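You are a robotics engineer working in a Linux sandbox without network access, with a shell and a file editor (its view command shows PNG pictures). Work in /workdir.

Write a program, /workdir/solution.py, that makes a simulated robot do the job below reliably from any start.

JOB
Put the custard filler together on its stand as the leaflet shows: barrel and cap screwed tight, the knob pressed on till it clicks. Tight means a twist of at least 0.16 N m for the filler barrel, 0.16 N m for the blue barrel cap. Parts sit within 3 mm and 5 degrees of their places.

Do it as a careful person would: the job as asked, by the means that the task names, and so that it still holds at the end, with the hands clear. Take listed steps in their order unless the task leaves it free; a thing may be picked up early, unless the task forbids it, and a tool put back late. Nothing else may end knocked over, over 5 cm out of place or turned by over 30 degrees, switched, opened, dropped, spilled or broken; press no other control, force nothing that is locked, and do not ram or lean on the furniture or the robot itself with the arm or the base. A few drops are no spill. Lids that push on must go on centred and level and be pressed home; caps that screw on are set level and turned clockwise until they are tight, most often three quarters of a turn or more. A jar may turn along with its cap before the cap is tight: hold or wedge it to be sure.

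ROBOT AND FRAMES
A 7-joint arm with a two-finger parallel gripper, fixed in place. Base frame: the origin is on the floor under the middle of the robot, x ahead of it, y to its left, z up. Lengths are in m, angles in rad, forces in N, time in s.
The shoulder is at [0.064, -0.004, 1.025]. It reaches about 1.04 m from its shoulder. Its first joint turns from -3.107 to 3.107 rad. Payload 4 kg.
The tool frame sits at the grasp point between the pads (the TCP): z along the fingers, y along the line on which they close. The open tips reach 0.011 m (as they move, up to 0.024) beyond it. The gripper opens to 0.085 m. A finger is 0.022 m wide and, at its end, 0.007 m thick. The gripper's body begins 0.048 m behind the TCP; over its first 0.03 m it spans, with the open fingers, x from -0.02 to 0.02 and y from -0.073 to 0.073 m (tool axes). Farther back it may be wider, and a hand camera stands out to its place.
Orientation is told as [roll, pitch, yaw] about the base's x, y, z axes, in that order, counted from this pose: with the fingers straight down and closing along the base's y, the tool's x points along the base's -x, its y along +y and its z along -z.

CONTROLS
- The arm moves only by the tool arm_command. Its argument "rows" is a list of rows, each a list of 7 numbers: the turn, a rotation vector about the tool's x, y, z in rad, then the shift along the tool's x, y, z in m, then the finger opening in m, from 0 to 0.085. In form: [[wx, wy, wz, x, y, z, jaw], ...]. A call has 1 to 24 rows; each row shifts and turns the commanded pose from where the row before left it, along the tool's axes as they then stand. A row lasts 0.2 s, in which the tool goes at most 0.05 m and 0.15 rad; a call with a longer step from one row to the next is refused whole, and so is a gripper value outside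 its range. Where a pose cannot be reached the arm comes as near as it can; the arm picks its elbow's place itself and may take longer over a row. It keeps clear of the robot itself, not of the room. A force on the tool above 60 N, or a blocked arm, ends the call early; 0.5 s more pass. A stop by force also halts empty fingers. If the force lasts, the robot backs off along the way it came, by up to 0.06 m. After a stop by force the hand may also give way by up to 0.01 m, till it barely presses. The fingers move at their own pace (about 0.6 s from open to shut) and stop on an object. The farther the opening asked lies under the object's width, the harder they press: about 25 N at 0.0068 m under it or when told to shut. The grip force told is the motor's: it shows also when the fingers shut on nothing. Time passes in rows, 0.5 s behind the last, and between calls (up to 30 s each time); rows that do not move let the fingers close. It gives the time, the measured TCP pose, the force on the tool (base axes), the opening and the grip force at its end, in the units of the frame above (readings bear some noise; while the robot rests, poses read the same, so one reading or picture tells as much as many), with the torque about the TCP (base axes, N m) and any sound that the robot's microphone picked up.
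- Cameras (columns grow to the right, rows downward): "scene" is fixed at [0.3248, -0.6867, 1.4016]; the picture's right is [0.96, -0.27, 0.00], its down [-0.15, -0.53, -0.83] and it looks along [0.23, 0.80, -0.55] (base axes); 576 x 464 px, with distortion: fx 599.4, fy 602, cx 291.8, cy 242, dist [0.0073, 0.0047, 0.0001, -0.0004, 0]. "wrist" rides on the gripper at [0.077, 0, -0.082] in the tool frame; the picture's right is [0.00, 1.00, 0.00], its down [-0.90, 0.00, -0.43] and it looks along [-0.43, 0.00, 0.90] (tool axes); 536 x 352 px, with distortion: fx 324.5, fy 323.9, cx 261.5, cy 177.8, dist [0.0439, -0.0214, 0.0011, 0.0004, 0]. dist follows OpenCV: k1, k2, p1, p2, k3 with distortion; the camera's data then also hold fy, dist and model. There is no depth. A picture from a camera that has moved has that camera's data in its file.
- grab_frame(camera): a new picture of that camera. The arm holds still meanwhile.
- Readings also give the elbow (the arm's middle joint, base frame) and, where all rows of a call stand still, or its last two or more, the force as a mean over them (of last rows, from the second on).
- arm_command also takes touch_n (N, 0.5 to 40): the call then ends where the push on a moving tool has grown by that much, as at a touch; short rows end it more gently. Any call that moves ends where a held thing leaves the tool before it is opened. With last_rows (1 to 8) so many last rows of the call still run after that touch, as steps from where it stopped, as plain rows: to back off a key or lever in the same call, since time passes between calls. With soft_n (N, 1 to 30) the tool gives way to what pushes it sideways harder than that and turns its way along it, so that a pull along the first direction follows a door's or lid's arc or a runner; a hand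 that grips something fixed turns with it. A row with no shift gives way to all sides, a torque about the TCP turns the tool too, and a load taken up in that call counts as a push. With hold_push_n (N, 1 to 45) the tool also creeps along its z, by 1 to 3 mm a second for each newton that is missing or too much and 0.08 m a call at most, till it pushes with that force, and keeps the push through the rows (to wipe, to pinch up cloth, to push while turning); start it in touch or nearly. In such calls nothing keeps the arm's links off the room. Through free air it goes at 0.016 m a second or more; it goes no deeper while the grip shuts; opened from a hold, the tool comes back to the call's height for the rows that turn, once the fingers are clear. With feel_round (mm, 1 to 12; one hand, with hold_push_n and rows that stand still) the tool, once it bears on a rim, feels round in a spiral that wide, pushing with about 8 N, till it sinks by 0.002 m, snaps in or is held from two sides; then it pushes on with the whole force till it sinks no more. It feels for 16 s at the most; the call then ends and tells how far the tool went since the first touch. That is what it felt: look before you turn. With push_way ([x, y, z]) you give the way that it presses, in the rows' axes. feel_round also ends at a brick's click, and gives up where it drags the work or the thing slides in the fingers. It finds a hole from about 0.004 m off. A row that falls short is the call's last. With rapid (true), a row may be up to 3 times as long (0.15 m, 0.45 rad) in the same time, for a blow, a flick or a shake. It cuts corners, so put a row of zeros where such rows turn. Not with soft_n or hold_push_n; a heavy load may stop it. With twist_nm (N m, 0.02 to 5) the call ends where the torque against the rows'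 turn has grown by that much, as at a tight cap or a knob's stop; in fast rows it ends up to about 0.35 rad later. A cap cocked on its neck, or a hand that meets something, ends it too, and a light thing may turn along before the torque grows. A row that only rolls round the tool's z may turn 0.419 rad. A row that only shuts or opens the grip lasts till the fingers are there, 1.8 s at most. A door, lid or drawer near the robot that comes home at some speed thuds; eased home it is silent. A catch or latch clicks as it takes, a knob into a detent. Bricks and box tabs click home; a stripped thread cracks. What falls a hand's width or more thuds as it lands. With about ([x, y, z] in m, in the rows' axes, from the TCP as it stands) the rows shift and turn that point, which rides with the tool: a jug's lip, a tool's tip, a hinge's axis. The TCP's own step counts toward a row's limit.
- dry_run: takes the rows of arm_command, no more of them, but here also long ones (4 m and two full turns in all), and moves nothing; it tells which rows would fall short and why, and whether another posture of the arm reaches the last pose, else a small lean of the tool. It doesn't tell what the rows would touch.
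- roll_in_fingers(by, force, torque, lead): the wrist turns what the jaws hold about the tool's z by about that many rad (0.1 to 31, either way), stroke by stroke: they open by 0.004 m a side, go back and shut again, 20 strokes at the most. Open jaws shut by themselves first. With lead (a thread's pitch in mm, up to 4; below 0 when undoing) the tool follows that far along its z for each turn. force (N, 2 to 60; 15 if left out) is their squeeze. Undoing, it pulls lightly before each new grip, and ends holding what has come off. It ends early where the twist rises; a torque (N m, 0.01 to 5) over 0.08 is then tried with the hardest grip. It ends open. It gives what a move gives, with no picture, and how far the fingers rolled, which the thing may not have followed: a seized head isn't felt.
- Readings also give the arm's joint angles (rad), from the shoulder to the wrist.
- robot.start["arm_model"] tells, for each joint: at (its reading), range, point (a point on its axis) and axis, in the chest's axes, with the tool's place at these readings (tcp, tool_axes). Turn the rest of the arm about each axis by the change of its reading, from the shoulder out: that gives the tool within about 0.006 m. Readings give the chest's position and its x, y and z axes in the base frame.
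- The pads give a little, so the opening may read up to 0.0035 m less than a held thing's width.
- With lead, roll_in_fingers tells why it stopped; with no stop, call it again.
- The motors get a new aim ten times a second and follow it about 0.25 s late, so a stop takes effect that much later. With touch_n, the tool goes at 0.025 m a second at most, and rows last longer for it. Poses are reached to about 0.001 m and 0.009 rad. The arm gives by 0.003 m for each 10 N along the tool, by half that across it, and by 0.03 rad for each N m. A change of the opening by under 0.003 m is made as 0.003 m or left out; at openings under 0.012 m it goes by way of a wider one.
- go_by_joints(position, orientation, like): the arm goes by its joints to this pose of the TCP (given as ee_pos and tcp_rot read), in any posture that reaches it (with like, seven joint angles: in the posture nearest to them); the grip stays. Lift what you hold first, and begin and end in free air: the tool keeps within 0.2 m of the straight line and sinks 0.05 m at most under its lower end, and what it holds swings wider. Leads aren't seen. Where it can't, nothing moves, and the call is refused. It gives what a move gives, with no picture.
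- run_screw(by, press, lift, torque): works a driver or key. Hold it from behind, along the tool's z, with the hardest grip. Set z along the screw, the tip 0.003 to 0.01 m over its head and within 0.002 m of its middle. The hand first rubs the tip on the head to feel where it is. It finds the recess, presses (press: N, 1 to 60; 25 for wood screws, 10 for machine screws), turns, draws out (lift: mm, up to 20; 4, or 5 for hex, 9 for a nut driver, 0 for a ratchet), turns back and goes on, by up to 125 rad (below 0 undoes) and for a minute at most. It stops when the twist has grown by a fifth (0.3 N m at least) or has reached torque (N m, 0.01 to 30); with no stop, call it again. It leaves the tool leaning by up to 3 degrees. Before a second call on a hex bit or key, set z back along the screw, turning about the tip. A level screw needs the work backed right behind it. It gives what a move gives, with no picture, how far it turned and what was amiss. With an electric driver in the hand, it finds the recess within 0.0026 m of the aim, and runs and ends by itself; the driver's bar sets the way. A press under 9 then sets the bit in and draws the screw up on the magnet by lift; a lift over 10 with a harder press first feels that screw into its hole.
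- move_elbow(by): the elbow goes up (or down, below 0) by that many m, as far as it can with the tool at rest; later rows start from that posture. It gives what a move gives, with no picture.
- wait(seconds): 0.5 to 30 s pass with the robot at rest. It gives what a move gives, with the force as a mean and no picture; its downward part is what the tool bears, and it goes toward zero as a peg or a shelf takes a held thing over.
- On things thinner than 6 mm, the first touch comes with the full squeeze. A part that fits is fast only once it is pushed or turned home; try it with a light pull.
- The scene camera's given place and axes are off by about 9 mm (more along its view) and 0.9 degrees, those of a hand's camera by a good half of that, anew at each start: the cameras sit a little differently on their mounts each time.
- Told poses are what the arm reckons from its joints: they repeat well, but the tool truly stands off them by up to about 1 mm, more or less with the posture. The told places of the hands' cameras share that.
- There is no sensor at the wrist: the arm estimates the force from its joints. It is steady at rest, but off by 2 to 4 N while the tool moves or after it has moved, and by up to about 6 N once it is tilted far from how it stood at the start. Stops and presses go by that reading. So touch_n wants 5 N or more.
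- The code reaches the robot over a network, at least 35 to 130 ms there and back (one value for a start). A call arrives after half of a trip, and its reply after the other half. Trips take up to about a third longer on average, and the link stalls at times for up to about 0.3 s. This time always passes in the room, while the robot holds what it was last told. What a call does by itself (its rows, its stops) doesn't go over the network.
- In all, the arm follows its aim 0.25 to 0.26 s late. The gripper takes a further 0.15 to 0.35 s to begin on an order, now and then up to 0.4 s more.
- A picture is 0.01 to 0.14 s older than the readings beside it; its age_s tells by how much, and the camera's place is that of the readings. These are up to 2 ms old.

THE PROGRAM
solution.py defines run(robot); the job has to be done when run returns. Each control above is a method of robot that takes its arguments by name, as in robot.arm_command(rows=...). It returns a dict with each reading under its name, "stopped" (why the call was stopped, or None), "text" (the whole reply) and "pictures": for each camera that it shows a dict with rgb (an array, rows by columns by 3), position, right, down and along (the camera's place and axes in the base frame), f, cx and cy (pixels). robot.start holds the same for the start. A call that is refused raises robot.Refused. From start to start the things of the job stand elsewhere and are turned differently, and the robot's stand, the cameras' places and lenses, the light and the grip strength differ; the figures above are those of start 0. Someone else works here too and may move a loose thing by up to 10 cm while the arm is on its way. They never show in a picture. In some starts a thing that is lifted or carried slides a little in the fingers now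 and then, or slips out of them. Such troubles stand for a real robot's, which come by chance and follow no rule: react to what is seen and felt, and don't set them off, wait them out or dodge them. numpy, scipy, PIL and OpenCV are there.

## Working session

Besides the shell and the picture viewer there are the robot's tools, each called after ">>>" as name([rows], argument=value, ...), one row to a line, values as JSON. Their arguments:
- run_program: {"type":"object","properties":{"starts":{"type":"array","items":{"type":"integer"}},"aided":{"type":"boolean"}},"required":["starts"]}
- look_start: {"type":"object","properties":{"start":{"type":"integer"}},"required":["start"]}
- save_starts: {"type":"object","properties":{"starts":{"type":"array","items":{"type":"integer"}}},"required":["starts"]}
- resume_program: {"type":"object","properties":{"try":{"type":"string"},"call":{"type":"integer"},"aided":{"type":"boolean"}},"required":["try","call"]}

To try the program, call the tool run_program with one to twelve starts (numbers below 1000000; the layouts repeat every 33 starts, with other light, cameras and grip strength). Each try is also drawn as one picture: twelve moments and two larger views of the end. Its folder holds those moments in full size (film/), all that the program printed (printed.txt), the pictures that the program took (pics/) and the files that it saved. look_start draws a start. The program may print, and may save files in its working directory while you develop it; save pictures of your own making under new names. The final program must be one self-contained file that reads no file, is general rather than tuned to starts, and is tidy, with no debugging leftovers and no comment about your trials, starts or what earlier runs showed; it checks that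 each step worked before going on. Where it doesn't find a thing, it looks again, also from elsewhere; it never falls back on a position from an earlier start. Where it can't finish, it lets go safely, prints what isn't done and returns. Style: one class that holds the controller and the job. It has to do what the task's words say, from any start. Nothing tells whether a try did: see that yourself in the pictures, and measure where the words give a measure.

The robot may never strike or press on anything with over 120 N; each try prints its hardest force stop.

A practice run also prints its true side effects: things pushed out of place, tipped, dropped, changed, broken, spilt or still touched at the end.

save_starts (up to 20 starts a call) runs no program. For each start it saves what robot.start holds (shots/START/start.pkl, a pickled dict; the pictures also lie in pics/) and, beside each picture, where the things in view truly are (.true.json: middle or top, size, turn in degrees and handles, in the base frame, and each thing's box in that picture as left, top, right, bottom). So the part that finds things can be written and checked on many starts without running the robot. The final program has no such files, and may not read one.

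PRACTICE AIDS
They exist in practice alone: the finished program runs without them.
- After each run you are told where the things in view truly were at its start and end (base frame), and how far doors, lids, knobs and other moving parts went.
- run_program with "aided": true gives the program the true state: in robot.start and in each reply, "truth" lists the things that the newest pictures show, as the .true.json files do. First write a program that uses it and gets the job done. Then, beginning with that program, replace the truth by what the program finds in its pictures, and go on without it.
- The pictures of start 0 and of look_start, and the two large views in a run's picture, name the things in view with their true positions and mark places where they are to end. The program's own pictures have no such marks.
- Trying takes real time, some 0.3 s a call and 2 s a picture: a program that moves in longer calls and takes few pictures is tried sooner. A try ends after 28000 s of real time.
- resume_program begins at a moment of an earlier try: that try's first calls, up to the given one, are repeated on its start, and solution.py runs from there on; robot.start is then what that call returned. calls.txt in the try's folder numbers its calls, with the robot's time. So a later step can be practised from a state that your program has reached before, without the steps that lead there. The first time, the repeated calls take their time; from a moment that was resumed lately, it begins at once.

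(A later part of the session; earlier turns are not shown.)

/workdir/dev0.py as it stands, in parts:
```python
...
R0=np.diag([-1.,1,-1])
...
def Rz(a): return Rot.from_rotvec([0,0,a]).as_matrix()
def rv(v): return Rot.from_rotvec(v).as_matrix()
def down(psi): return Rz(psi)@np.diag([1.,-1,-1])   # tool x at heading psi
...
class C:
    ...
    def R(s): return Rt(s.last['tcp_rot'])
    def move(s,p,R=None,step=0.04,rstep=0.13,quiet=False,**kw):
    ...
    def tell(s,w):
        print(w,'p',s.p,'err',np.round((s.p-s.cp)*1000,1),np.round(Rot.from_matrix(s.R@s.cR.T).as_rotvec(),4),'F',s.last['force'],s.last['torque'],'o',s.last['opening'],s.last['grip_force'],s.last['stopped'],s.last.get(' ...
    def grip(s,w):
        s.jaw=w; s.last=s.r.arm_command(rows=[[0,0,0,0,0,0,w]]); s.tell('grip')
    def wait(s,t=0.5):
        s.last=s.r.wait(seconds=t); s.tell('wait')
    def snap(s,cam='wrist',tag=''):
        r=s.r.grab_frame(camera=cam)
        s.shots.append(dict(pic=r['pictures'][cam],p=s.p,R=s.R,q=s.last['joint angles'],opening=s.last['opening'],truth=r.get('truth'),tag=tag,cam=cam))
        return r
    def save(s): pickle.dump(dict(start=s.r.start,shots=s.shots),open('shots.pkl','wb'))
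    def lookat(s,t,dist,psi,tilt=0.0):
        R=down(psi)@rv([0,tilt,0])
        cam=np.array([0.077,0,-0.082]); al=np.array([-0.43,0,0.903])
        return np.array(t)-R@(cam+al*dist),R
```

```bash
cd /workdir; sed -n 12,80p runs/004_start24/printed.txt | cut -c1-330 | sed 's/None *$//' | cut -c1-260
```

```text
move p [0.4593 0.0068 1.144 ] err [-160.7  -35.7   22.1] [-0.0868 -0.2869  2.3947] F [-0.8, -2.4, 2.1] [0.38, -0.24, -0.21] o 0.0851 0.1 
wait p [0.4593 0.0068 1.144 ] err [-160.7  -35.7   22.1] [-0.0868 -0.2869  2.3947] F [-0.7, -2.5, 2.0] [0.39, -0.21, -0.2] o 0.0851 0.0 
wait p [0.4593 0.0068 1.144 ] err [-160.7  -35.7   22.1] [-0.0858 -0.2871  2.3926] F [-0.7, -2.5, 2.1] [0.39, -0.21, -0.2] o 0.0851 0.0 
[0.58  0.03  0.847] -90.0
move p [0.4592 0.0061 1.1425] err [-86.3 -49.6  35.1] [ 0.0285 -0.144   1.4908] F [0.7, -0.2, 2.4] [-0.02, 0.1, -0.1] o 0.0851 0.0 
wait p [0.4591 0.0064 1.1427] err [-86.4 -49.3  35.3] [ 0.0285 -0.144   1.4908] F [0.5, -0.1, 2.3] [-0.04, 0.08, -0.11] o 0.0851 0.1 
move p [0.4453 0.0428 1.1201] err [-133.1  -31.3   38.3] [ 0.0316 -0.151   1.4902] F [0.0, -2.2, 4.0] [0.06, -0.2, -0.08] o 0.0851 0.1 
wait p [0.4452 0.0428 1.12  ] err [-133.2  -31.3   38.2] [ 0.0317 -0.151   1.4912] F [-0.1, -1.9, 4.0] [0.03, -0.21, -0.08] o 0.0851 0.1 
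move p [0.3892 0.0664 1.147 ] err [-211.5  -63.6   36.4] [ 0.028  -0.1519  1.4917] F [1.7, -0.8, 0.7] [0.07, 0.12, -0.06] o 0.0851 0.1 
wait p [0.3893 0.0667 1.1469] err [-211.4  -63.3   36.3] [ 0.0289 -0.1527  1.4936] F [1.6, -0.6, 0.5] [0.15, 0.11, -0.03] o 0.0851 0.0 
move p [0.5882 0.0502 1.1609] err [-12.5 120.2  50.3] [ 0.0293 -0.1505  1.4892] F [-0.3, -0.1, 0.8] [-0.03, -0.11, 0.02] o 0.0851 0.0 
wait p [0.5876 0.0507 1.1608] err [-13.1 120.7  50.2] [ 0.0294 -0.1505  1.4902] F [-0.2, -1.5, 1.9] [0.21, -0.11, -0.02] o 0.0851 0.0 
move p [0.533  0.0356 1.1256] err [-45.4  49.7  43.8] [ 0.0311 -0.1505  1.4917] F [1.2, 1.3, -0.2] [-0.06, 0.07, -0.15] o 0.0851 0.0 
wait p [0.5333 0.0359 1.126 ] err [-45.1  50.   44.2] [ 0.0304 -0.1499  1.4934] F [1.4, 0.7, -0.1] [0.02, 0.09, -0.14] o 0.0851 0.2 
move p [0.5104 0.0014 1.1461] err [-35.1  -2.9  38.7] [ 0.0304 -0.1498  1.4853] F [1.0, 0.8, 0.5] [-0.07, 0.1, -0.21] o 0.0851 0.0 
wait p [0.5104 0.0017 1.1462] err [-35.1  -2.6  38.8] [ 0.0307 -0.1498  1.4893] F [1.1, 0.7, 0.8] [-0.04, 0.12, -0.2] o 0.0851 0.1 
move p [0.4877 0.0635 0.9899] err [-98.3  20.4  42.6] [ 0.0264 -0.15    1.4939] F [1.2, 0.4, 0.0] [-0.04, 0.1, -0.08] o 0.0851 0.0 
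wait p [0.4877 0.0631 0.99  ] err [-98.3  20.   42.7] [ 0.0262 -0.15    1.4919] F [1.3, 0.6, 0.3] [-0.03, 0.12, -0.09] o 0.0851 0.1 
move p [0.4905 0.0456 0.9881] err [-78.5   6.3  40.8] [ 0.0256 -0.154   1.4928] F [0.5, 0.7, 1.6] [-0.01, 0.11, -0.26] o 0.0851 0.0 
wait p [0.4906 0.0455 0.9881] err [-78.4   6.2  40.8] [ 0.0256 -0.154   1.4928] F [1.8, 1.2, 0.2] [-0.04, 0.38, -0.19] o 0.0851 0.2 
move p [0.5089 0.0444 0.9895] err [-60.1  23.7  42.2] [ 0.0299 -0.1496  1.4889] F [0.7, -0.6, 1.0] [0.12, 0.26, 0.1] o 0.0851 0.1 
wait p [0.509  0.0446 0.9896] err [-60.   23.9  42.3] [ 0.0301 -0.1496  1.4909] F [-0.1, -0.8, 0.8] [0.06, 0.21, 0.09] o 0.0851 0.0 
move p [0.5146 0.0613 0.9915] err [-71.4  44.4  44.2] [ 0.0308 -0.1506  1.4967] F [1.4, 0.7, 2.6] [0.02, 0.14, -0.12] o 0.0851 0.0 
wait p [0.5142 0.061  0.9917] err [-71.8  44.1  44.4] [ 0.0316 -0.1485  1.4957] F [1.6, 0.4, 2.3] [0.07, 0.19, -0.12] o 0.0851 0.0 
move p [0.4986 0.0536 1.0124] err [-81.4  23.6  42.4] [ 0.0304 -0.1466  1.4892] F [-1.2, -0.3, 1.1] [0.08, -0.07, -0.19] o 0.0851 0.0 
wait p [0.4989 0.054  1.0122] err [-81.1  24.   42.2] [ 0.0338 -0.1468  1.4931] F [-0.3, -0.6, 0.8] [0.15, -0.02, -0.18] o 0.0851 0.0 
move p [0.4989 0.054  1.0122] err [-81.4  24.   42.2] [ 0.0306 -0.1466  1.4922] F [-0.3, -0.6, 1.0] [0.14, -0.02, -0.19] o 0.0851 0.0 
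move p [0.4989 0.054  1.0122] err [-81.7  24.   42.2] [ 0.0306 -0.1466  1.4922] F [-0.4, -0.5, 0.9] [0.14, -0.02, -0.19] o 0.0851 0.0 
move p [0.4991 0.055  1.0121] err [-81.8  25.   42.1] [ 0.0323 -0.1452  1.4931] F [0.2, -0.9, 1.4] [0.13, 0.08, -0.33] o 0.0851 0.1 
move p [0.4991 0.0549 1.0122] err [-82.1  24.9  42.2] [ 0.0307 -0.1466  1.4932] F [0.1, -1.1, 1.3] [0.16, 0.06, -0.33] o 0.0851 0.0 
move p [0.4991 0.0549 1.0122] err [-82.4  24.9  42.2] [ 0.0307 -0.1466  1.4932] F [0.1, -1.0, 1.4] [0.15, 0.06, -0.32] o 0.0851 0.1 
move p [0.4991 0.0549 1.0122] err [-82.4  24.9  42.5] [ 0.0307 -0.1466  1.4932] F [0.2, -1.0, 1.4] [0.16, 0.08, -0.32] o 0.0851 0.1 
move p [0.4991 0.0549 1.0122] err [-82.4  24.9  42.8] [ 0.0307 -0.1466  1.4932] F [0.1, -1.1, 1.3] [0.16, 0.07, -0.33] o 0.0851 0.0 
move p [0.4991 0.0548 1.0122] err [-82.4  24.8  43.1] [ 0.0307 -0.1466  1.4932] F [0.2, -0.9, 1.3] [0.14, 0.08, -0.33] o 0.0851 0.0 
move p [0.4991 0.0548 1.0122] err [-82.4  24.8  43.1] [ 0.0283 -0.1489  1.493 ] F [0.2, -1.1, 1.4] [0.16, 0.06, -0.33] o 0.0851 0.1 
move p [0.4991 0.0548 1.0122] err [-82.4  24.8  43.1] [ 0.0258 -0.1511  1.4927] F [0.3, -1.1, 1.3] [0.17, 0.08, -0.32] o 0.0851 0.0 
move p [0.4991 0.0548 1.0122] err [-82.4  24.8  43.1] [ 0.0234 -0.1534  1.4925] F [0.2, -1.1, 1.4] [0.16, 0.07, -0.33] o 0.0851 0.0 
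move p [0.6945 0.0344 1.0561] err [114.5 204.4  56.1] [ 0.0314 -0.1465  1.493 ] F [-0.6, 0.1, 1.6] [0.0, 0.17, -0.09] o 0.0851 0.1 
wait p [0.6944 0.0343 1.0565] err [114.4 204.3  56.5] [ 0.0292 -0.1487  1.4958] F [0.0, -0.4, 0.6] [0.09, 0.2, -0.17] o 0.0851 0.0 
grip p [0.6944 0.0343 1.0565] err [114.4 204.3  56.5] [ 0.0292 -0.1487  1.4958] F [-0.1, -0.3, 0.5] [0.09, 0.19, -0.17] o 0.0851 0.0 
grip p [0.6944 0.0343 1.0564] err [114.4 204.3  56.4] [ 0.0292 -0.1487  1.4958] F [-0.1, -0.4, 0.5] [0.09, 0.18, -0.17] o 0.0602 0.1 
grip p [0.6944 0.0343 1.0564] err [114.4 204.3  56.4] [ 0.0292 -0.1487  1.4958] F [-0.1, -0.4, 0.6] [0.11, 0.18, -0.17] o 0.04 0.0 
grip p [0.6944 0.0343 1.0564] err [114.4 204.3  56.4] [ 0.0292 -0.1487  1.4958] F [-0.1, -0.5, 0.5] [0.11, 0.19, -0.16] o 0.0198 0.1 
grip p [0.6944 0.0343 1.0564] err [114.4 204.3  56.4] [ 0.0292 -0.1487  1.4958] F [-0.1, -0.4, 0.6] [0.11, 0.19, -0.16] o 0.0 20.0 
time_s: 65.8
ee_pos: [0.6944, 0.0343, 1.0564]
tcp_rot: [0.073, 0.117, -1.639]
force: [-0.1, -0.4, 0.6]
mean force: [-0.12, -0.38, 0.55]
torque: [0.11, 0.19, -0.16]
opening: 0.0
grip_force: 20.0
joint angles: [2.803, -0.955, 1.923, 0.684, 0.84, 1.731, 1.155]
elbow: [0.3851, -0.0999, 1.2729]
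joints allow a turn about the tool's z of: [4.538, -1.92]
chest position: [0.0, -0.0001, 1.0248]
chest axes: [[1.0, 0.0, 0.0], [0.0, 1.0, 0.0], [0.0, 0.0, 1.0]]
{'stopped': None, 'text': 'would fall short: row 2 (row 2: joint 1 at its end (1 is at the shoulder); short by 0.366 m and 0.0 rad; no clear posture reaches the last pose from here)', 'would fall short': 'row 2 (row 2: joint 1 at its end (1 is at the shoulder)
{'stopped': None, 'text': 'every row is in reach', 'every row is in reach': '', 'truth': [{'name': 'brass nozzle', 'centre': [0.63, 0.16, 0.836], 'size': [0.039, 0.039, 0.05], 'yaw': -90.0, 'tilt': 0, 'foot_top_z': [0.811, 0.861]}, {'name': 'green strainer', '
```

```bash
cd /workdir; python3 -c "
import pickle,numpy as np
from dev0 import *
for i in range(0,36):
    d=pickle.load(open(f'shots/{i}/start.pkl','rb'))
    w=d['pictures']['wrist']; R=np.array(d['arm_model']['tool_axes']).T
    print(i,d['joint angles'],np.round(R.T@(w['position']-d['ee_pos']),4),np.round(R.T@w['along'],3),w['cx'],w['cy'],w['fy'],w['dist'][:2]) if i%3==0 or i in(8,11,16) else 0
"; cat runs/004_start24/printed.txt | grep -a "would fall short" | head -1 | cut -c1-700
```

```text
0 [0.768, 0.244, -0.01, 1.412, 0.002, 1.485, 2.361] [ 0.0772 -0.0005 -0.0816] [-0.43  -0.     0.903] 261.5 177.8 323.9 [ 0.0439 -0.0214]
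3 [0.14, 0.208, -0.543, 1.438, 0.106, 1.527, 2.463] [ 0.077   0.0004 -0.0817] [-0.429  0.     0.903] 261.5 177.8 323.9 [ 0.0439 -0.0214]
6 [-0.848, 0.295, 0.0, 1.421, 0.0, 1.424, -2.292] [ 0.077  -0.0001 -0.0816] [-0.43  -0.001  0.903] 261.5 177.8 323.9 [ 0.0439 -0.0214]
8 [1.927, -0.548, 1.201, 1.625, 0.51, 1.714, 2.436] [ 0.0773  0.0002 -0.0816] [-0.431 -0.001  0.902] 261.5 177.8 323.9 [ 0.0439 -0.0214]
9 [1.911, -0.567, 1.164, 1.552, 0.531, 1.803, 2.461] [ 0.0767  0.     -0.0815] [-0.429  0.001  0.903] 261.5 177.8 323.9 [ 0.0439 -0.0214]
11 [0.237, 0.218, 0.583, 1.388, -0.119, 1.571, -2.808] [ 0.077  -0.0004 -0.0817] [-0.43   0.     0.903] 261.5 177.8 323.9 [ 0.0439 -0.0214]
12 [0.764, 0.042, -0.019, 1.522, 0.0, 1.578, 2.354] [ 0.0771  0.0001 -0.0816] [-0.431 -0.002  0.902] 261.5 177.8 323.9 [ 0.0439 -0.0214]
15 [0.939, 0.061, -0.007, 1.41, 0.0, 1.672, 2.194] [ 0.0768 -0.0007 -0.0818] [-0.43  -0.     0.903] 261.5 177.8 323.9 [ 0.0439 -0.0214]
16 [-2.372, -0.646, -1.501, 1.466, -0.651, 1.695, -2.347] [ 0.0767  0.0002 -0.0815] [-0.43  -0.001  0.903] 261.5 177.8 323.9 [ 0.0439 -0.0214]
18 [-0.663, 0.241, 0.148, 1.4, -0.035, 1.504, -2.332] [ 0.0767 -0.0002 -0.0814] [-0.43   0.001  0.903] 261.5 177.8 323.9 [ 0.0439 -0.0214]
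21 [2.005, -0.375, 1.292, 1.52, 0.365, 1.719, 2.466] [ 0.077  -0.0003 -0.0812] [-0.431  0.     0.902] 261.5 177.8 323.9 [ 0.0439 -0.0214]
24 [2.086, -0.527, 1.412, 1.421, 0.538, 1.78, 2.562] [ 0.077  -0.0003 -0.0818] [-0.431  0.     0.903] 261.5 177.8 323.9 [ 0.0439 -0.0214]
27 [-2.335, -0.635, -1.513, 1.503, -0.637, 1.658, -2.37] [ 0.0766  0.0003 -0.0817] [-0.43   0.001  0.903] 261.5 177.8 323.9 [ 0.0439 -0.0214]
30 [-2.091, -0.531, -1.213, 1.545, -0.504, 1.77, -2.321] [ 0.0772  0.0003 -0.0816] [-0.431 -0.001  0.902] 261.5 177.8 323.9 [ 0.0439 -0.0214]
33 [0.134, 0.218, 0.56, 1.417, -0.115, 1.536, -2.721] [ 0.0771 -0.0005 -0.0817] [-0.429  0.     0.903] 261.5 177.8 323.9 [ 0.0439 -0.0214]
{'stopped': None, 'text': 'would fall short: row 2 (row 2: joint 1 at its end (1 is at the shoulder); short by 0.366 m and 0.0 rad; no clear posture reaches the last pose from here)', 'would fall short': 'row 2 (row 2: joint 1 at its end (1 is at the shoulder); short by 0.366 m and 0.0 rad; no clear posture reaches the last pose from here)', 'truth': [{'name': 'brass nozzle', 'centre': [0.63, 0.16, 0.836], 'size': [0.039, 0.039, 0.05], 'yaw': -90.0, 'tilt': 0, 'foot_top_z': [0.811, 0.861]}, {'name': 'green strainer', 'centre': [0.486, 0.187, 0.813], 'size': [0.039, 0.039, 0.011], 'yaw': 148.0, 'tilt': 0, 'foot_top_z': [0.808, 0.819]}, {'name': 'piston rod', 'centre': [0.638, -0.167, 0.869], 
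```

```bash
cd /workdir; cat >> dev0.py <<'EOF'
def rpy_of(R): return [float(v) for v in Rot.from_matrix(R@R0).as_euler('xyz')]
def home(c,p=(0.45,0,1.15),psi=0.0):
    c.last=c.r.go_by_joints(position=list(p),orientation=rpy_of(down(psi)),like=[0,0.3,0,1.4,0,1.45,0])
    c.cp,c.cR=np.array(p),down(psi); c.tell('home'); print(c.last['joint angles'],c.last['time_s'])
EOF
cat > solution.py <<'EOF'
import sys; sys.path.insert(0,'/workdir')
from dev0 import *
def run(robot):
    sys.stdout=open('log.txt','w')
    c=C(robot)
    home(c)
    p,R=c.lookat([0.62,0,0.81],0.42,1.57,0.2); c.move(p,R); c.wait(); c.snap()
    T={t['name']:t for t in c.shots[-1]['truth']}
    S=np.array(T['filler stand']['centre']); print(S,T['filler stand']['yaw'])
    for psi,d,tilt,dy in [(2.5,0.33,0.1,0),(1.3,0.3,0.3,0.05),(0.0,0.33,0.2,0.1),(0.0,0.33,0.2,-0.1),(-1.3,0.3,0.3,-0.05),(-2.5,0.33,0.1,0),(-2.0,0.16,0.1,0),(-0.7,0.16,0.1,0),(0.7,0.16,0.1,0),(2.0,0.16,0.1,0)]:
        p,R=c.lookat([S[0],S[1]+dy,0.886],d,psi,tilt); c.move(p,R); c.wait(); c.snap(); print(c.last['joint angles'])
    c.move([S[0],S[1],0.99],down(1.57)); c.wait()
    for i in range(4): c.move(c.cp+[0,0,-0.01],step=0.004)
    for i in range(5): c.move(c.cp+[0.0003,0,0])
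    for i in range(5): c.move(c.cp+[0,0.0003,0])
    for i in range(3): c.move(c.cp+[0,0,-0.003],step=0.001)
    c.move([S[0]-0.05,S[1]-0.2,1.0],down(0.0)); c.wait()
    for w in (0.085,0.06,0.04,0.02,0.0):
        c.grip(w); c.snap(); c.snap('scene')
    c.save(); sys.stdout.flush()
EOF
```

```text
(no output)
```

>>> run_program(starts=[24,1,11], aided=true)

```text
start 24: the program ran to its end; ended at 83 s after 70 calls; force stops 0; side effects: none; picture: runs/005_start24/film.png
truly, at the start (base frame, m): brass nozzle middle [0.63, 0.16, 0.836], turned -90.0 degrees; green strainer middle [0.486, 0.187, 0.813], turned 148.0 degrees; piston rod middle [0.638, -0.167, 0.869], turned 45.0 degrees; red stop collar middle [0.573, -0.105, 0.824], turned -103.0 degrees; filler barrel middle [0.58, 0.25, 0.833], turned -168.0 degrees; blue barrel cap middle [0.47, 0.024, 0.817], turned 137.0 degrees; black push knob middle [0.661, -0.246, 0.823], turned -97.0 degrees; filler stand middle [0.58, 0.03, 0.847], turned -90.0 degrees; yellow prep board middle [0.58, 0.03, 0.823], turned -90.0 degrees
truly, at the end (base frame, m): brass nozzle middle [0.63, 0.16, 0.836], turned -90.0 degrees; green strainer middle [0.486, 0.187, 0.813], turned 148.0 degrees; piston rod middle [0.638, -0.167, 0.869], turned 45.0 degrees; red stop collar middle [0.573, -0.105, 0.824], turned -103.0 degrees; filler barrel middle [0.58, 0.25, 0.833], turned -168.0 degrees; blue barrel cap middle [0.47, 0.024, 0.817], turned 137.0 degrees; black push knob middle [0.661, -0.246, 0.823], turned -97.0 degrees; filler stand middle [0.58, 0.03, 0.847], turned -90.0 degrees; yellow prep board middle [0.58, 0.03, 0.823], turned -90.0 degrees; filler leaflet middle [0.815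, 0.03, 0.933], turned -90.0 degrees; cracker middle [0.793, -0.368, 0.811], turned -66.0 degrees

start 1: the program ran to its end; ended at 79 s after 70 calls; force stops 0; side effects: none; picture: runs/005_start1/film.png
truly, at the start (base frame, m): brass nozzle middle [0.576, -0.084, 0.833], turned -120.0 degrees; green strainer middle [0.662, 0.066, 0.813], turned -175.0 degrees; piston rod middle [0.659, -0.288, 0.869], turned 158.0 degrees; red stop collar middle [0.53, -0.211, 0.813], turned -91.0 degrees; filler barrel middle [0.761, 0.204, 0.833], turned -70.0 degrees; blue barrel cap middle [0.646, 0.152, 0.817], turned -112.0 degrees; black push knob middle [0.65, -0.213, 0.823], turned -38.0 degrees
truly, at the end (base frame, m): brass nozzle middle [0.576, -0.084, 0.833], turned -120.0 degrees; green strainer middle [0.662, 0.066, 0.813], turned -175.0 degrees; piston rod middle [0.659, -0.288, 0.869], turned 158.0 degrees; red stop collar middle [0.53, -0.211, 0.813], turned -91.0 degrees; filler barrel middle [0.761, 0.204, 0.833], turned -70.0 degrees; blue barrel cap middle [0.646, 0.152, 0.817], turned -112.0 degrees; black push knob middle [0.65, -0.213, 0.823], turned -38.0 degrees; filler stand middle [0.68, -0.07, 0.847], turned -90.0 degrees; yellow prep board middle [0.68, -0.07, 0.823], turned -90.0 degrees; filler leaflet middle [0.915, -0.07, 0.933], turned -90.0 degrees; cracker middle [0.893, -0.468, 0.811], turned -66.0 degrees; cracker middle [0.936, -0.487, 0.82], turned -54.0 degrees; cracker middle [0.965, -0.448, 0.818], turned -40.0 degrees

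start 11: the program ran to its end; ended at 85 s after 70 calls; force stops 0; side effects: none; picture: runs/005_start11/film.png
truly, at the start (base frame, m): brass nozzle middle [0.419, -0.109, 0.833], turned 135.0 degrees; green strainer middle [0.584, 0.304, 0.813], turned -174.0 degrees; piston rod middle [0.418, 0.134, 0.869], turned -158.0 degrees; red stop collar middle [0.477, -0.146, 0.824], turned -115.0 degrees; filler barrel middle [0.58, 0.245, 0.857], turned -90.0 degrees; blue barrel cap middle [0.45, 0.276, 0.817], turned 148.0 degrees; black push knob middle [0.498, -0.231, 0.823], turned 41.0 degrees; filler stand middle [0.53, 0.03, 0.847], turned -90.0 degrees; yellow prep board middle [0.53, 0.03, 0.823], turned -90.0 degrees; filler leaflet middle [0.765, 0.03, 0.933], turned -90.0 degrees
truly, at the end (base frame, m): brass nozzle middle [0.419, -0.109, 0.833], turned 135.0 degrees; green strainer middle [0.584, 0.304, 0.813], turned -174.0 degrees; piston rod middle [0.418, 0.134, 0.869], turned -158.0 degrees; red stop collar middle [0.477, -0.146, 0.824], turned -115.0 degrees; filler barrel middle [0.58, 0.245, 0.857], turned -90.0 degrees; blue barrel cap middle [0.45, 0.276, 0.817], turned 148.0 degrees; black push knob middle [0.498, -0.231, 0.823], turned 41.0 degrees; filler stand middle [0.53, 0.03, 0.847], turned -90.0 degrees; yellow prep board middle [0.53, 0.03, 0.823], turned -90.0 degrees; filler leaflet middle [0.765, 0.03, 0.933], turned -90.0 degrees; cracker middle [0.743, -0.368, 0.811], turned -66.0 degrees; cracker middle [0.786, -0.387, 0.82], turned -54.0 degrees; cracker middle [0.815, -0.348, 0.818], turned -40.0 degrees
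```

```bash
cd /workdir; cat runs/005_start24/log.txt | sed 's/None *$//; s/ o 0.08.*//' | grep -v "^grip" | awk 'NR<18 || NR>36' | cut -c1-150; python3 -c "
import cv2,numpy as np,pickle
S=pickle.load(open('runs/005_start24/shots.pkl','rb'))['shots']
a=[S[i]['pic']['rgb'][:,:,::-1] for i in (0,1,2,3,5,7,8,11,15)]
cv2.imwrite('v/b.png',np.vstack([np.hstack(a[i*3:i*3+3]) for i in range(3)]))
"
```

```text
home p [0.4496 0.0002 1.1503] err [-0.4  0.2  0.3] [-0.003  -0.002   0.0036] F [1.3, -0.5, 1.6] [0.09, 0.14, 0.11]
[0.044, 0.178, 0.056, 1.325, -0.007, 1.635, 0.014] 8.1
move p [0.6201 0.0425 1.1217] err [ 0.1  0.  -0.2] [-0.003  0.002  0.005] F [0.6, 0.4, 1.2] [-0.13, 0.16, -0.06]
wait p [0.6199 0.0427 1.1221] err [-0.1  0.2  0.2] [-0.003  -0.      0.0026] F [0.6, 0.4, 1.3] [-0.14, 0.17, -0.07]
[0.58  0.03  0.847] -90.0
move p [0.5459 0.0556 1.1079] err [ 0.4 -0.1  0.5] [ 0.0022 -0.0004  0.0014] F [0.3, 1.5, 1.3] [-0.03, -0.04, -0.25]
wait p [0.546  0.056  1.1081] err [0.5 0.3 0.7] [ 0.0022 -0.0004  0.0014] F [0.8, 1.0, 1.6] [-0.04, 0.04, -0.28]
[-0.166, 0.532, -0.471, 1.005, 0.154, 1.716, 2.262]
move p [0.5783 0.0739 1.0822] err [-0.1 -0.2  0.4] [0.0005 0.0018 0.0032] F [1.9, -0.3, 1.1] [0.07, 0.26, -0.02]
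wait p [0.5782 0.0739 1.0823] err [-0.2 -0.2  0.5] [-0.     -0.      0.0056] F [2.0, -0.2, 1.3] [0.06, 0.28, -0.03]
[-0.195, 0.464, -0.279, 1.203, -0.164, 1.4, 1.276]
move p [0.6006 0.1298 1.1103] err [-0.1 -0.2 -0.3] [ 0.     -0.003   0.0016] F [-0.2, -0.6, 2.2] [-0.02, -0.09, -0.13]
wait p [0.6003 0.1302 1.111 ] err [-0.4  0.2  0.4] [ 0.     -0.003   0.0036] F [1.0, 0.8, 1.5] [-0.22, 0.1, -0.14]
[0.288, 0.445, 0.045, 1.094, 0.03, 1.407, -0.248]
move p [ 0.6004 -0.07    1.1109] err [-0.3  0.   0.3] [0.0039 0.     0.0044] F [-0.1, 0.5, 1.2] [-0.01, 0.04, -0.17]
wait p [ 0.6004 -0.0698  1.1107] err [-0.3  0.2  0.1] [ 0.     -0.001   0.0036] F [1.2, -0.8, 1.3] [0.21, 0.21, -0.12]
[-0.099, 0.414, 0.082, 1.145, -0.07, 1.386, 0.182]
wait p [0.5806 0.0299 0.9902] err [ 0.6 -0.1  0.2] [-0.     -0.002   0.0006] F [1.0, 0.7, 0.4] [-0.07, 0.07, -0.17]
move p [0.58   0.0298 0.9796] err [ 0.  -0.2 -0.4] [-0.     -0.002   0.0006] F [0.0, -0.7, 1.4] [0.17, -0.09, -0.09]
move p [0.5805 0.0298 0.9702] err [ 0.5 -0.2  0.2] [-0.     -0.002   0.0006] F [0.4, -0.7, 1.7] [0.08, 0.13, -0.1]
move p [0.5806 0.0299 0.9607] err [ 0.6 -0.1  0.7] [-0.     -0.002   0.0006] F [-0.1, -0.2, 2.6] [0.1, 0.11, -0.04]
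move p [0.5799 0.0302 0.9503] err [-0.1  0.2  0.3] [ 0.     -0.002   0.0026] F [0.2, -0.2, 2.6] [0.02, 0.08, -0.19]
move p [0.5801 0.0302 0.9507] err [-0.2  0.2  0.7] [-0.     -0.004   0.0006] F [0.2, -0.2, 2.8] [0.02, 0.07, -0.19]
move p [0.5812 0.03   0.9507] err [0.6 0.  0.7] [-0.     -0.004   0.0006] F [0.3, -0.4, 0.9] [0.04, 0.05, -0.14]
move p [0.581  0.03   0.9506] err [0.1 0.  0.6] [-0.     -0.004   0.0006] F [0.2, -0.3, 1.0] [0.02, 0.04, -0.14]
move p [0.5811 0.03   0.9507] err [-0.1  0.   0.7] [-0.     -0.004   0.0006] F [0.4, -0.2, 0.8] [0.02, 0.08, -0.14]
move p [0.5811 0.03   0.9506] err [-0.4  0.   0.6] [-0.     -0.004   0.0006] F [0.3, -0.4, 0.9] [0.04, 0.06, -0.14]
move p [0.581  0.03   0.9506] err [-0.5 -0.3  0.6] [-0.     -0.004   0.0006] F [0.2, -0.4, 0.8] [0.04, 0.04, -0.14]
move p [0.5816 0.0308 0.9507] err [0.1 0.2 0.7] [ 0.     -0.004   0.0026] F [-0.6, 0.3, 0.5] [-0.08, -0.07, -0.14]
move p [0.5815 0.0307 0.9506] err [ 0.  -0.2  0.6] [-0.     -0.004   0.0006] F [-0.5, 0.5, 0.3] [-0.11, -0.05, -0.14]
move p [0.5815 0.0307 0.9507] err [ 0.  -0.5  0.7] [-0.     -0.004   0.0006] F [-0.6, 0.3, 0.4] [-0.09, -0.06, -0.13]
move p [0.582  0.0317 0.9508] err [0.5 0.2 0.8] [ 0.     -0.004   0.0026] F [-1.2, -1.3, 0.4] [0.06, -0.2, -0.21]
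move p [0.5816 0.0316 0.9472] err [0.1 0.1 0.2] [ 0.     -0.002   0.0026] F [1.4, -0.1, 3.1] [-0.03, 0.13, 0.09]
move p [0.5815 0.032  0.9439] err [ 0.   0.5 -0.1] [ 0.     -0.002   0.0026] F [0.7, -0.9, 2.8] [0.18, 0.13, 0.08]
move p [0.5818 0.0319 0.941 ] err [0.3 0.4 0. ] [ 0.     -0.002   0.0026] F [0.7, -0.6, 3.3] [0.12, 0.26, 0.0]
move p [ 0.5316 -0.1707  0.9993] err [ 1.6 -0.7 -0.7] [ 0.002  -0.004   0.0004] F [0.8, 0.3, 1.3] [-0.14, 0.03, -0.07]
wait p [ 0.5316 -0.1702  0.9993] err [ 1.6 -0.2 -0.7] [ 0.002  -0.002   0.0036] F [0.7, 0.3, 1.3] [-0.16, 0.02, -0.08]
```

View /workdir/v/b.png

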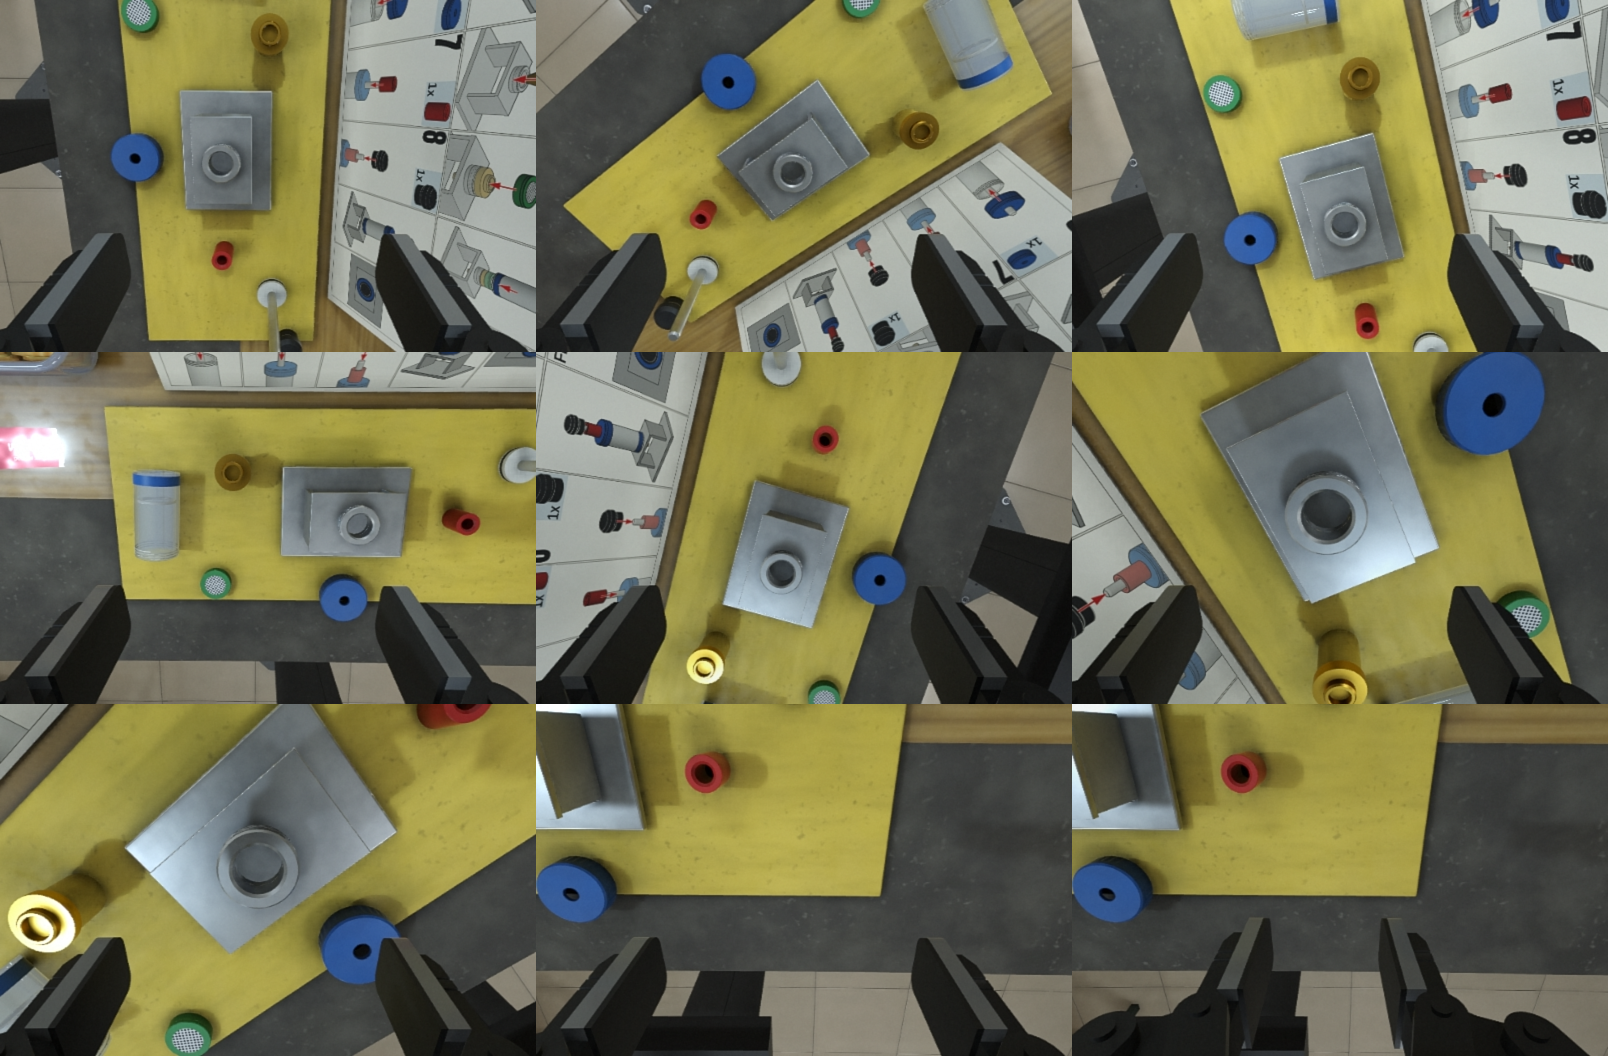

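```bash
cd /workdir; cat > t_cal.py <<'EOF'
import numpy as np, cv2, pickle, sys, itertools, time
from scipy.spatial.transform import Rotation as Rot
from scipy.optimize import least_squares
np.set_printoptions(precision=4,suppress=True,linewidth=160)
def K(p): return np.array([[p['f'],0,p['cx']],[0,p['fy'],p['cy']],[0,0,1]])
def feats(p):
    g=cv2.cvtColor(p['rgb'],cv2.COLOR_RGB2GRAY)
    g=cv2.createCLAHE(2.0,(6,4)).apply(g)
    m=np.full(g.shape,255,np.uint8); m[215:,:150]=0; m[215:,365:]=0
    k,d=cv2.SIFT_create(1500,contrastThreshold=0.015,enable_precise_upscale=True).detectAndCompute(g,m)
    uv=np.array([x.pt for x in k]); n=cv2.undistortPoints(uv[:,None],K(p),p['dist'])[:,0]
    r=np.c_[n,np.ones(len(n))]; return r/np.linalg.norm(r,axis=1)[:,None],d
def pose(p):
    R=np.c_[p['right'],p['down'],p['along']]; return Rot.from_matrix(R).as_matrix(),p['position']
def calib(P,free_f=False):
    F=[feats(p) for p in P]; Z=[pose(p) for p in P]
    rows=[]
    for i,j in itertools.combinations(range(len(P)),2):
        for a,b in cv2.BFMatcher().knnMatch(F[i][1],F[j][1],k=2):
            if a.distance<0.75*b.distance: rows.append((i,j,*F[i][0][a.queryIdx],*F[j][0][a.trainIdx]))
    M=np.array(rows); I,J=M[:,0].astype(int),M[:,1].astype(int)
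    Rs=np.array([z[0] for z in Z]); ts=np.array([z[1] for z in Z])
    def res(x,full=False):
        dR=Rot.from_rotvec(x[:3]).as_matrix(); R=Rs@dR; t=ts+Rs@x[3:6]
        s=np.array([1,1,1+(x[6] if free_f else 0)])
        a=np.einsum('nij,nj->ni',R[I],M[:,2:5]*s); b=np.einsum('nij,nj->ni',R[J],M[:,5:8]*s); B=t[J]-t[I]
        na=np.cross(B,a); nb=np.cross(B,b)
        e=(na*b).sum(1)/np.sqrt((na**2).sum(1)+(nb**2).sum(1))*324
        if full:
            n=np.cross(a,b); d=(nb*n).sum(1)/(n*n).sum(1); return e,d,t[I]+a*d[:,None]
        return e
    x=np.zeros(7); e,d,X=res(x,True); ok=(abs(e)<20)&(d>0.08)&(d<0.7)
    for sc in (4,1,0.4):
        x=least_squares(lambda x:np.r_[res(x)[ok],x[6]],x,loss='cauchy',f_scale=sc,x_scale=0.01).x
    e,d,X=res(x,True); inl=ok&(abs(e)<1)
    z=X[inl,2]; 
    print(len(M),inl.sum(),'rms %.2f'%e[inl].std(),'rot',np.degrees(x[:3]),'t',x[3:6]*1000,'f %.4f'%x[6],'board z %.4f'%np.median(z[abs(z-0.808)<0.004]),(abs(z-0.808)<0.004).sum())
    return x
if __name__=='__main__':
  for r in sys.argv[1:]:
    S=pickle.load(open(r+'/shots.pkl','rb'))['shots']; P=[s['pic'] for s in S[:11]]
    t=time.time(); x=calib(P); np.save(r+'/cal.npy',x); calib(P,True); calib(P[:7]); calib([P[i] for i in (1,3,4,6)]); calib(P[7:]); print(time.time()-t)
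EOF
python3 t_cal.py runs/005_start*
```

```text
2599 964 rms 0.37 rot [-0.1781 -0.1124 -0.0212] t [-3.3298 -7.5744 11.7824] f 0.0000 board z 0.8085 308
2599 962 rms 0.37 rot [-0.1693 -0.1156 -0.0191] t [-3.3086 -7.5199 12.2803] f -0.0017 board z 0.8084 308
1478 732 rms 0.36 rot [-0.1883 -0.0969 -0.0271] t [-3.4376 -7.659  11.8611] f 0.0000 board z 0.8082 186
425 201 rms 0.35 rot [-0.1426 -0.2973  0.0961] t [-1.9785 -6.9766 10.848 ] f 0.0000 board z 0.8091 40
157 50 rms 0.36 rot [-0.3154  2.6385 -8.2708] t [-11.5252 -33.9622  79.8633] f 0.0000 board z nan 0
4.100618839263916
2778 1006 rms 0.42 rot [ 0.2526  0.1183 -0.1331] t [-0.1678 -0.2981 -3.1866] f 0.0000 board z 0.8085 156
2778 1009 rms 0.42 rot [ 0.2278  0.1164 -0.126 ] t [-0.1555 -0.4598 -4.269 ] f 0.0034 board z 0.8086 160
1641 834 rms 0.40 rot [ 0.2198  0.2195 -0.1057] t [-0.903  -0.4606 -3.2971] f 0.0000 board z 0.8086 101
432 228 rms 0.41 rot [ 0.2192  0.1284 -0.0744] t [-0.1391  0.4311 -5.7785] f 0.0000 board z 0.8102 14
197 41 rms 0.48 rot [ 0.6683  2.6708 -8.154 ] t [  -8.9061   21.085  -107.1345] f 0.0000 board z nan 0
6.288788795471191
3211 1429 rms 0.40 rot [-0.1091  0.0712 -0.1865] t [2.8555 2.931  6.9808] f 0.0000 board z 0.8057 439
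3211 1426 rms 0.39 rot [-0.1091  0.0694 -0.1888] t [2.8741 2.9263 7.3128] f -0.0012 board z 0.8057 436
1794 1018 rms 0.37 rot [-0.121  -0.0056 -0.1252] t [3.4667 2.7625 7.2009] f 0.0000 board z 0.8061 243
449 222 rms 0.37 rot [-0.2018  0.0407 -0.002 ] t [2.9053 2.1111 7.2083] f 0.0000 board z 0.8054 67
196 62 rms 0.46 rot [ -0.0014  15.5621 -41.5074] t [ -1628330.1951   5201167.3644 -19468874.0821] f 0.0000 board z nan 0
4.6674675941467285
numpy/_core/fromnumeric.py:3860: RuntimeWarning: Mean of empty slice.
  return _methods._mean(a, axis=axis, dtype=dtype,
numpy/_core/_methods.py:144: RuntimeWarning: invalid value encountered in scalar divide
  ret = ret.dtype.type(ret / rcount)
```

```bash
cd /workdir; cat > t_f.py <<'EOF'
import numpy as np, cv2, pickle, sys
from t_cal import *
Rm=np.array([[0,1,0],[-0.903,0,-0.4305],[-0.4305,0,0.903]]).T; Rm=Rot.from_matrix(Rm).as_matrix(); tm=np.array([0.077,0,-0.0816])
out=[]
for r in ['runs/005_start24','runs/005_start1','runs/005_start11']:
    S=pickle.load(open(r+'/shots.pkl','rb'))['shots']; x=np.load(r+'/cal.npy')
    A=[ (s['R'].T@pose(s['pic'])[0], s['R'].T@(s['pic']['position']-s['p'])) for s in S if s['cam']=='wrist']
    print(Rot.from_matrix([a[0] for a in A]).mean().as_matrix().ravel(),np.mean([a[1] for a in A],0),np.std([a[1] for a in A],0))
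    R=Rm@Rot.from_rotvec(x[:3]).as_matrix(); t=tm+Rm@x[3:6]
    m=np.mean([s['pic']['rgb'] for s in S[:11]],0); m=(255*(m/255)**0.6).astype(np.uint8)[:,:,::-1]
    k=3; big=cv2.resize(m,None,fx=k,fy=k,interpolation=cv2.INTER_CUBIC); p=S[0]['pic']
    for sg in (-1,1):
        P=np.array([[a,sg*(0.0426+b),0.011-c] for a in(-.011,.011) for b in (0,.007) for c in (0,.0375)])
        uv=cv2.projectPoints((P-t)@R,np.zeros(3),np.zeros(3),K(p),p['dist'])[0][:,0]
        uv=((uv+.5)*k-.5).round().astype(int)
        for i in range(8):
            for b in (1,2,4):
                if not i&b: cv2.line(big,tuple(uv[i]),tuple(uv[i|b]),(0,0,255),1)
    out.append(big[210*k:])
cv2.imwrite('v/a.png',np.vstack(out))
EOF
python3 t_f.py
```

```text
[ 0.0006 -0.9028 -0.4301  1.      0.0005  0.0004 -0.0002 -0.4301  0.9028] [ 0.0768  0.0001 -0.0816] [0.0003 0.0002 0.0001]
[ 0.0002 -0.9027 -0.4303  1.      0.0002 -0.0001  0.0001 -0.4303  0.9027] [ 0.077   0.0001 -0.0816] [0.0003 0.0002 0.0001]
[-0.0003 -0.9026 -0.4304  1.     -0.0003 -0.0001 -0.     -0.4304  0.9026] [ 0.0769  0.0001 -0.0816] [0.0002 0.0002 0.0001]
```

View /workdir/v/a.png

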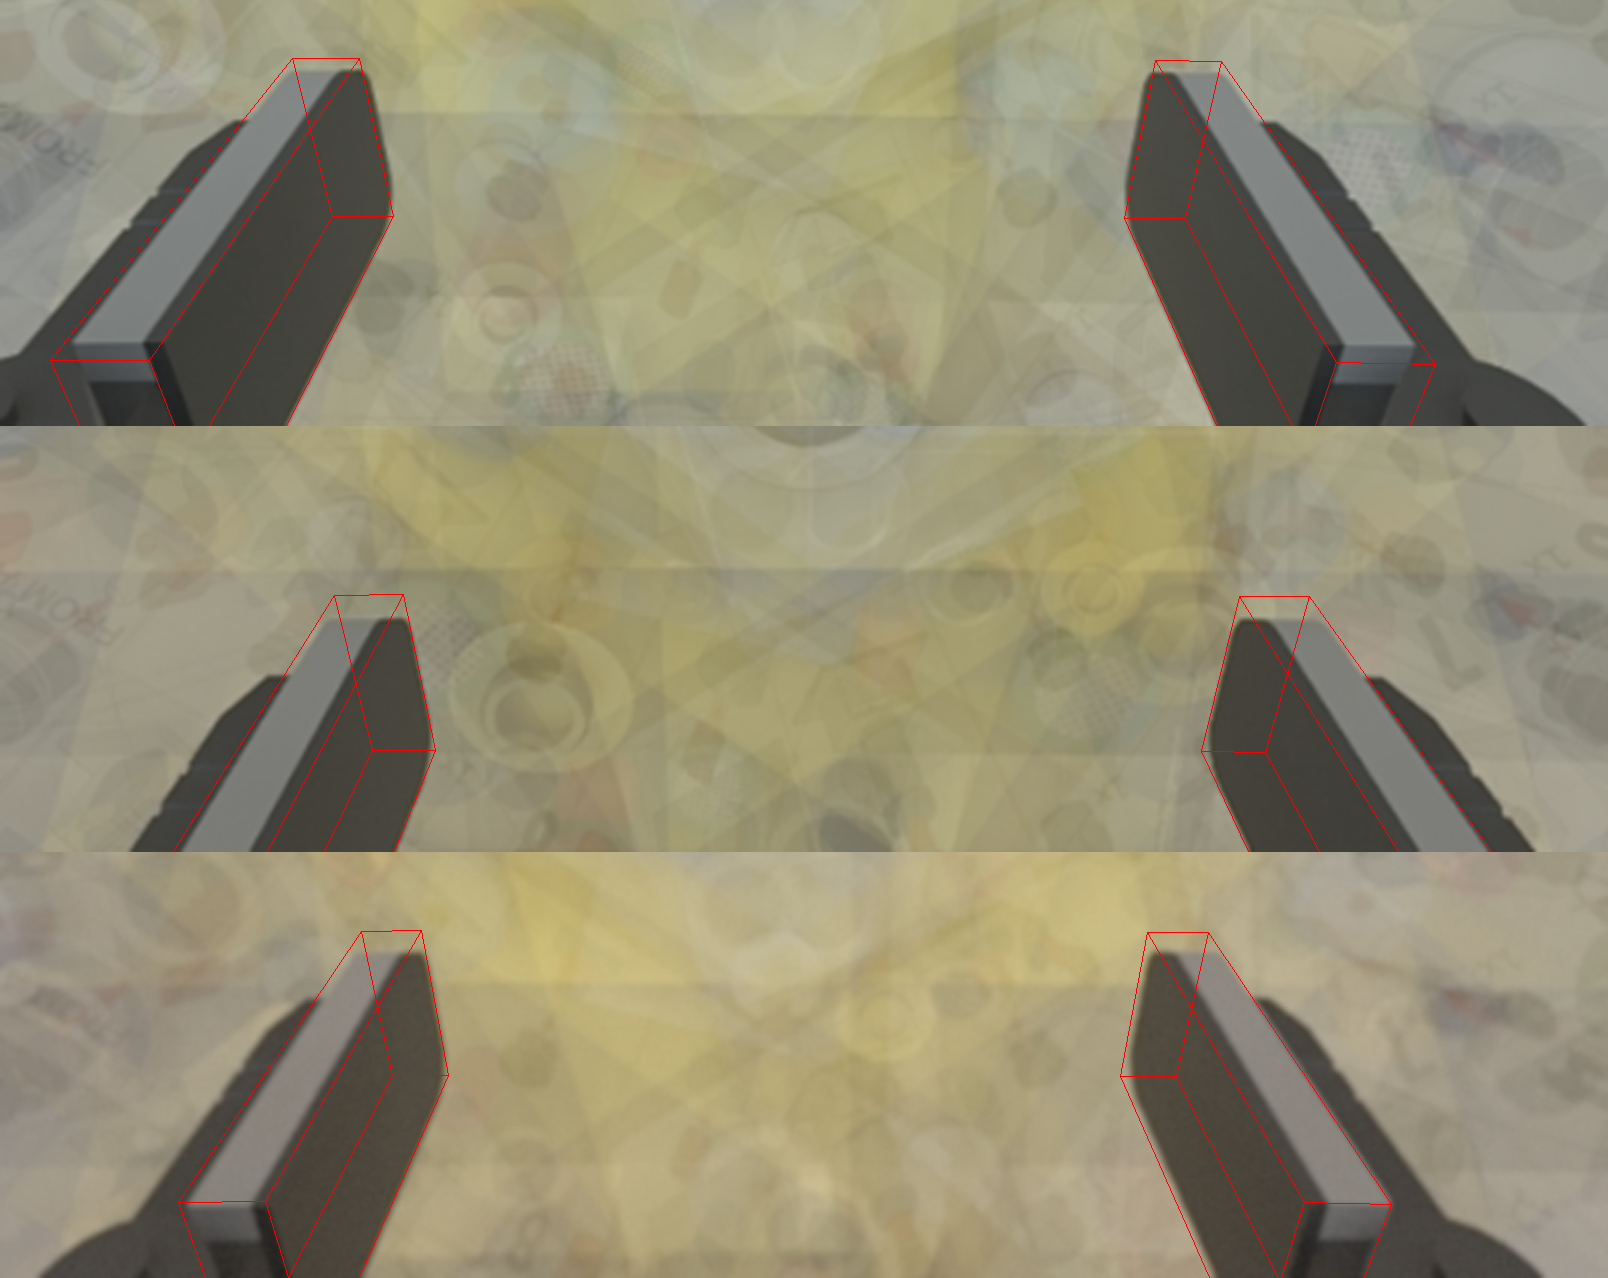

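```bash
cd /workdir; cat >> dev0.py <<'EOF'
def tip(w): return 0.011+np.sqrt(0.05715**2-(w/2-0.0049)**2)-0.043
def survey(c):
    home(c)
    p,R=c.lookat([0.62,0,0.81],0.5,0,0.44); c.move(p,R); c.wait(); c.snap(tag='survey')
    T={t['name']:t for t in c.r.start['truth']}
    T.update({t['name']:t for t in c.shots[-1]['truth']})
    S=np.array(T['filler stand']['centre'])
    for dy,psi,tilt in [(0,2.4,.2),(.22,1.3,.35),(.25,0,.3),(0,0,.55),(-.28,0,.3),(-.25,-1.3,.35),(0,-2.4,.2)]:
        p,R=c.lookat([S[0]-0.02,S[1]+dy,0.81],0.38,psi,tilt); c.move(p,R); c.wait(); c.snap(tag='survey')
    return S,T
def hop(c,p,R,z=1.0,**kw):
    c.move([c.cp[0],c.cp[1],max(z,c.cp[2])]); c.move([p[0],p[1],z],R); c.move(p,R,step=0.02,**kw)
def truth(c):
    c.snap('scene'); return {t['name']:t for t in c.shots[-1]['truth']}
EOF
cat > solution.py <<'EOF'
import sys; sys.path.insert(0,'/workdir')
from dev0 import *
def run(robot):
    sys.stdout=open('log.txt','w')
    c=C(robot)
    S,T=survey(c)
    for n in ['brass nozzle','filler barrel','red stop collar','piston rod','blue barrel cap','green strainer','black push knob']:
        t=np.array(T[n]['centre']); d=0.19 if n in('piston rod','filler barrel') else 0.15
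        for psi,tilt in ((1.4,0.3),(-1.4,0.0)):
            if n=='piston rod' and T[n]['tilt']<10: d=0.22
            p,R=c.lookat(t,d,psi,tilt); hop(c,p,R); c.wait(); c.snap(tag=n)
    spot=np.array([S[0]-0.0,S[1]-0.13,0.808])
    if T['piston rod']['tilt']>10:
      for k,(n,w) in enumerate([('blue barrel cap',0.058),('green strainer',0.039),('black push knob',0.04)]):
        t=np.array(T[n]['centre'])
        R=down(0)@rv([0,0.6,0])
        g=t-R[:,2]*(tip(w)-0.008)+[0,0,0.006]
        c.grip(w+0.015); hop(c,g,R); c.grip(0); off=c.R.T@(t-c.p); c.move(c.cp+[0,0,0.1],step=0.02); c.snap(tag='held')
        R2=R@rv([0,-np.pi/2,0]); R2=Rz(-np.pi/2)@R2
        q=np.array([S[0]+(0.0,-0.06,0.06)[k],S[1]-(0.23,0.14,0.14)[k],0.809+w/2])
        hop(c,q-R2@off,R2); c.grip(w+0.015); c.move(c.cp-R2[:,2]*0.05)
        c.grip(0.085)
        for psi in (1.57,-1.57):
            p,R=c.lookat(q,0.17,psi,-0.4); hop(c,p,R); c.wait(); c.snap(tag='edge '+n)
    c.save(); sys.stdout.flush()
EOF
```

```text
(no output)
```

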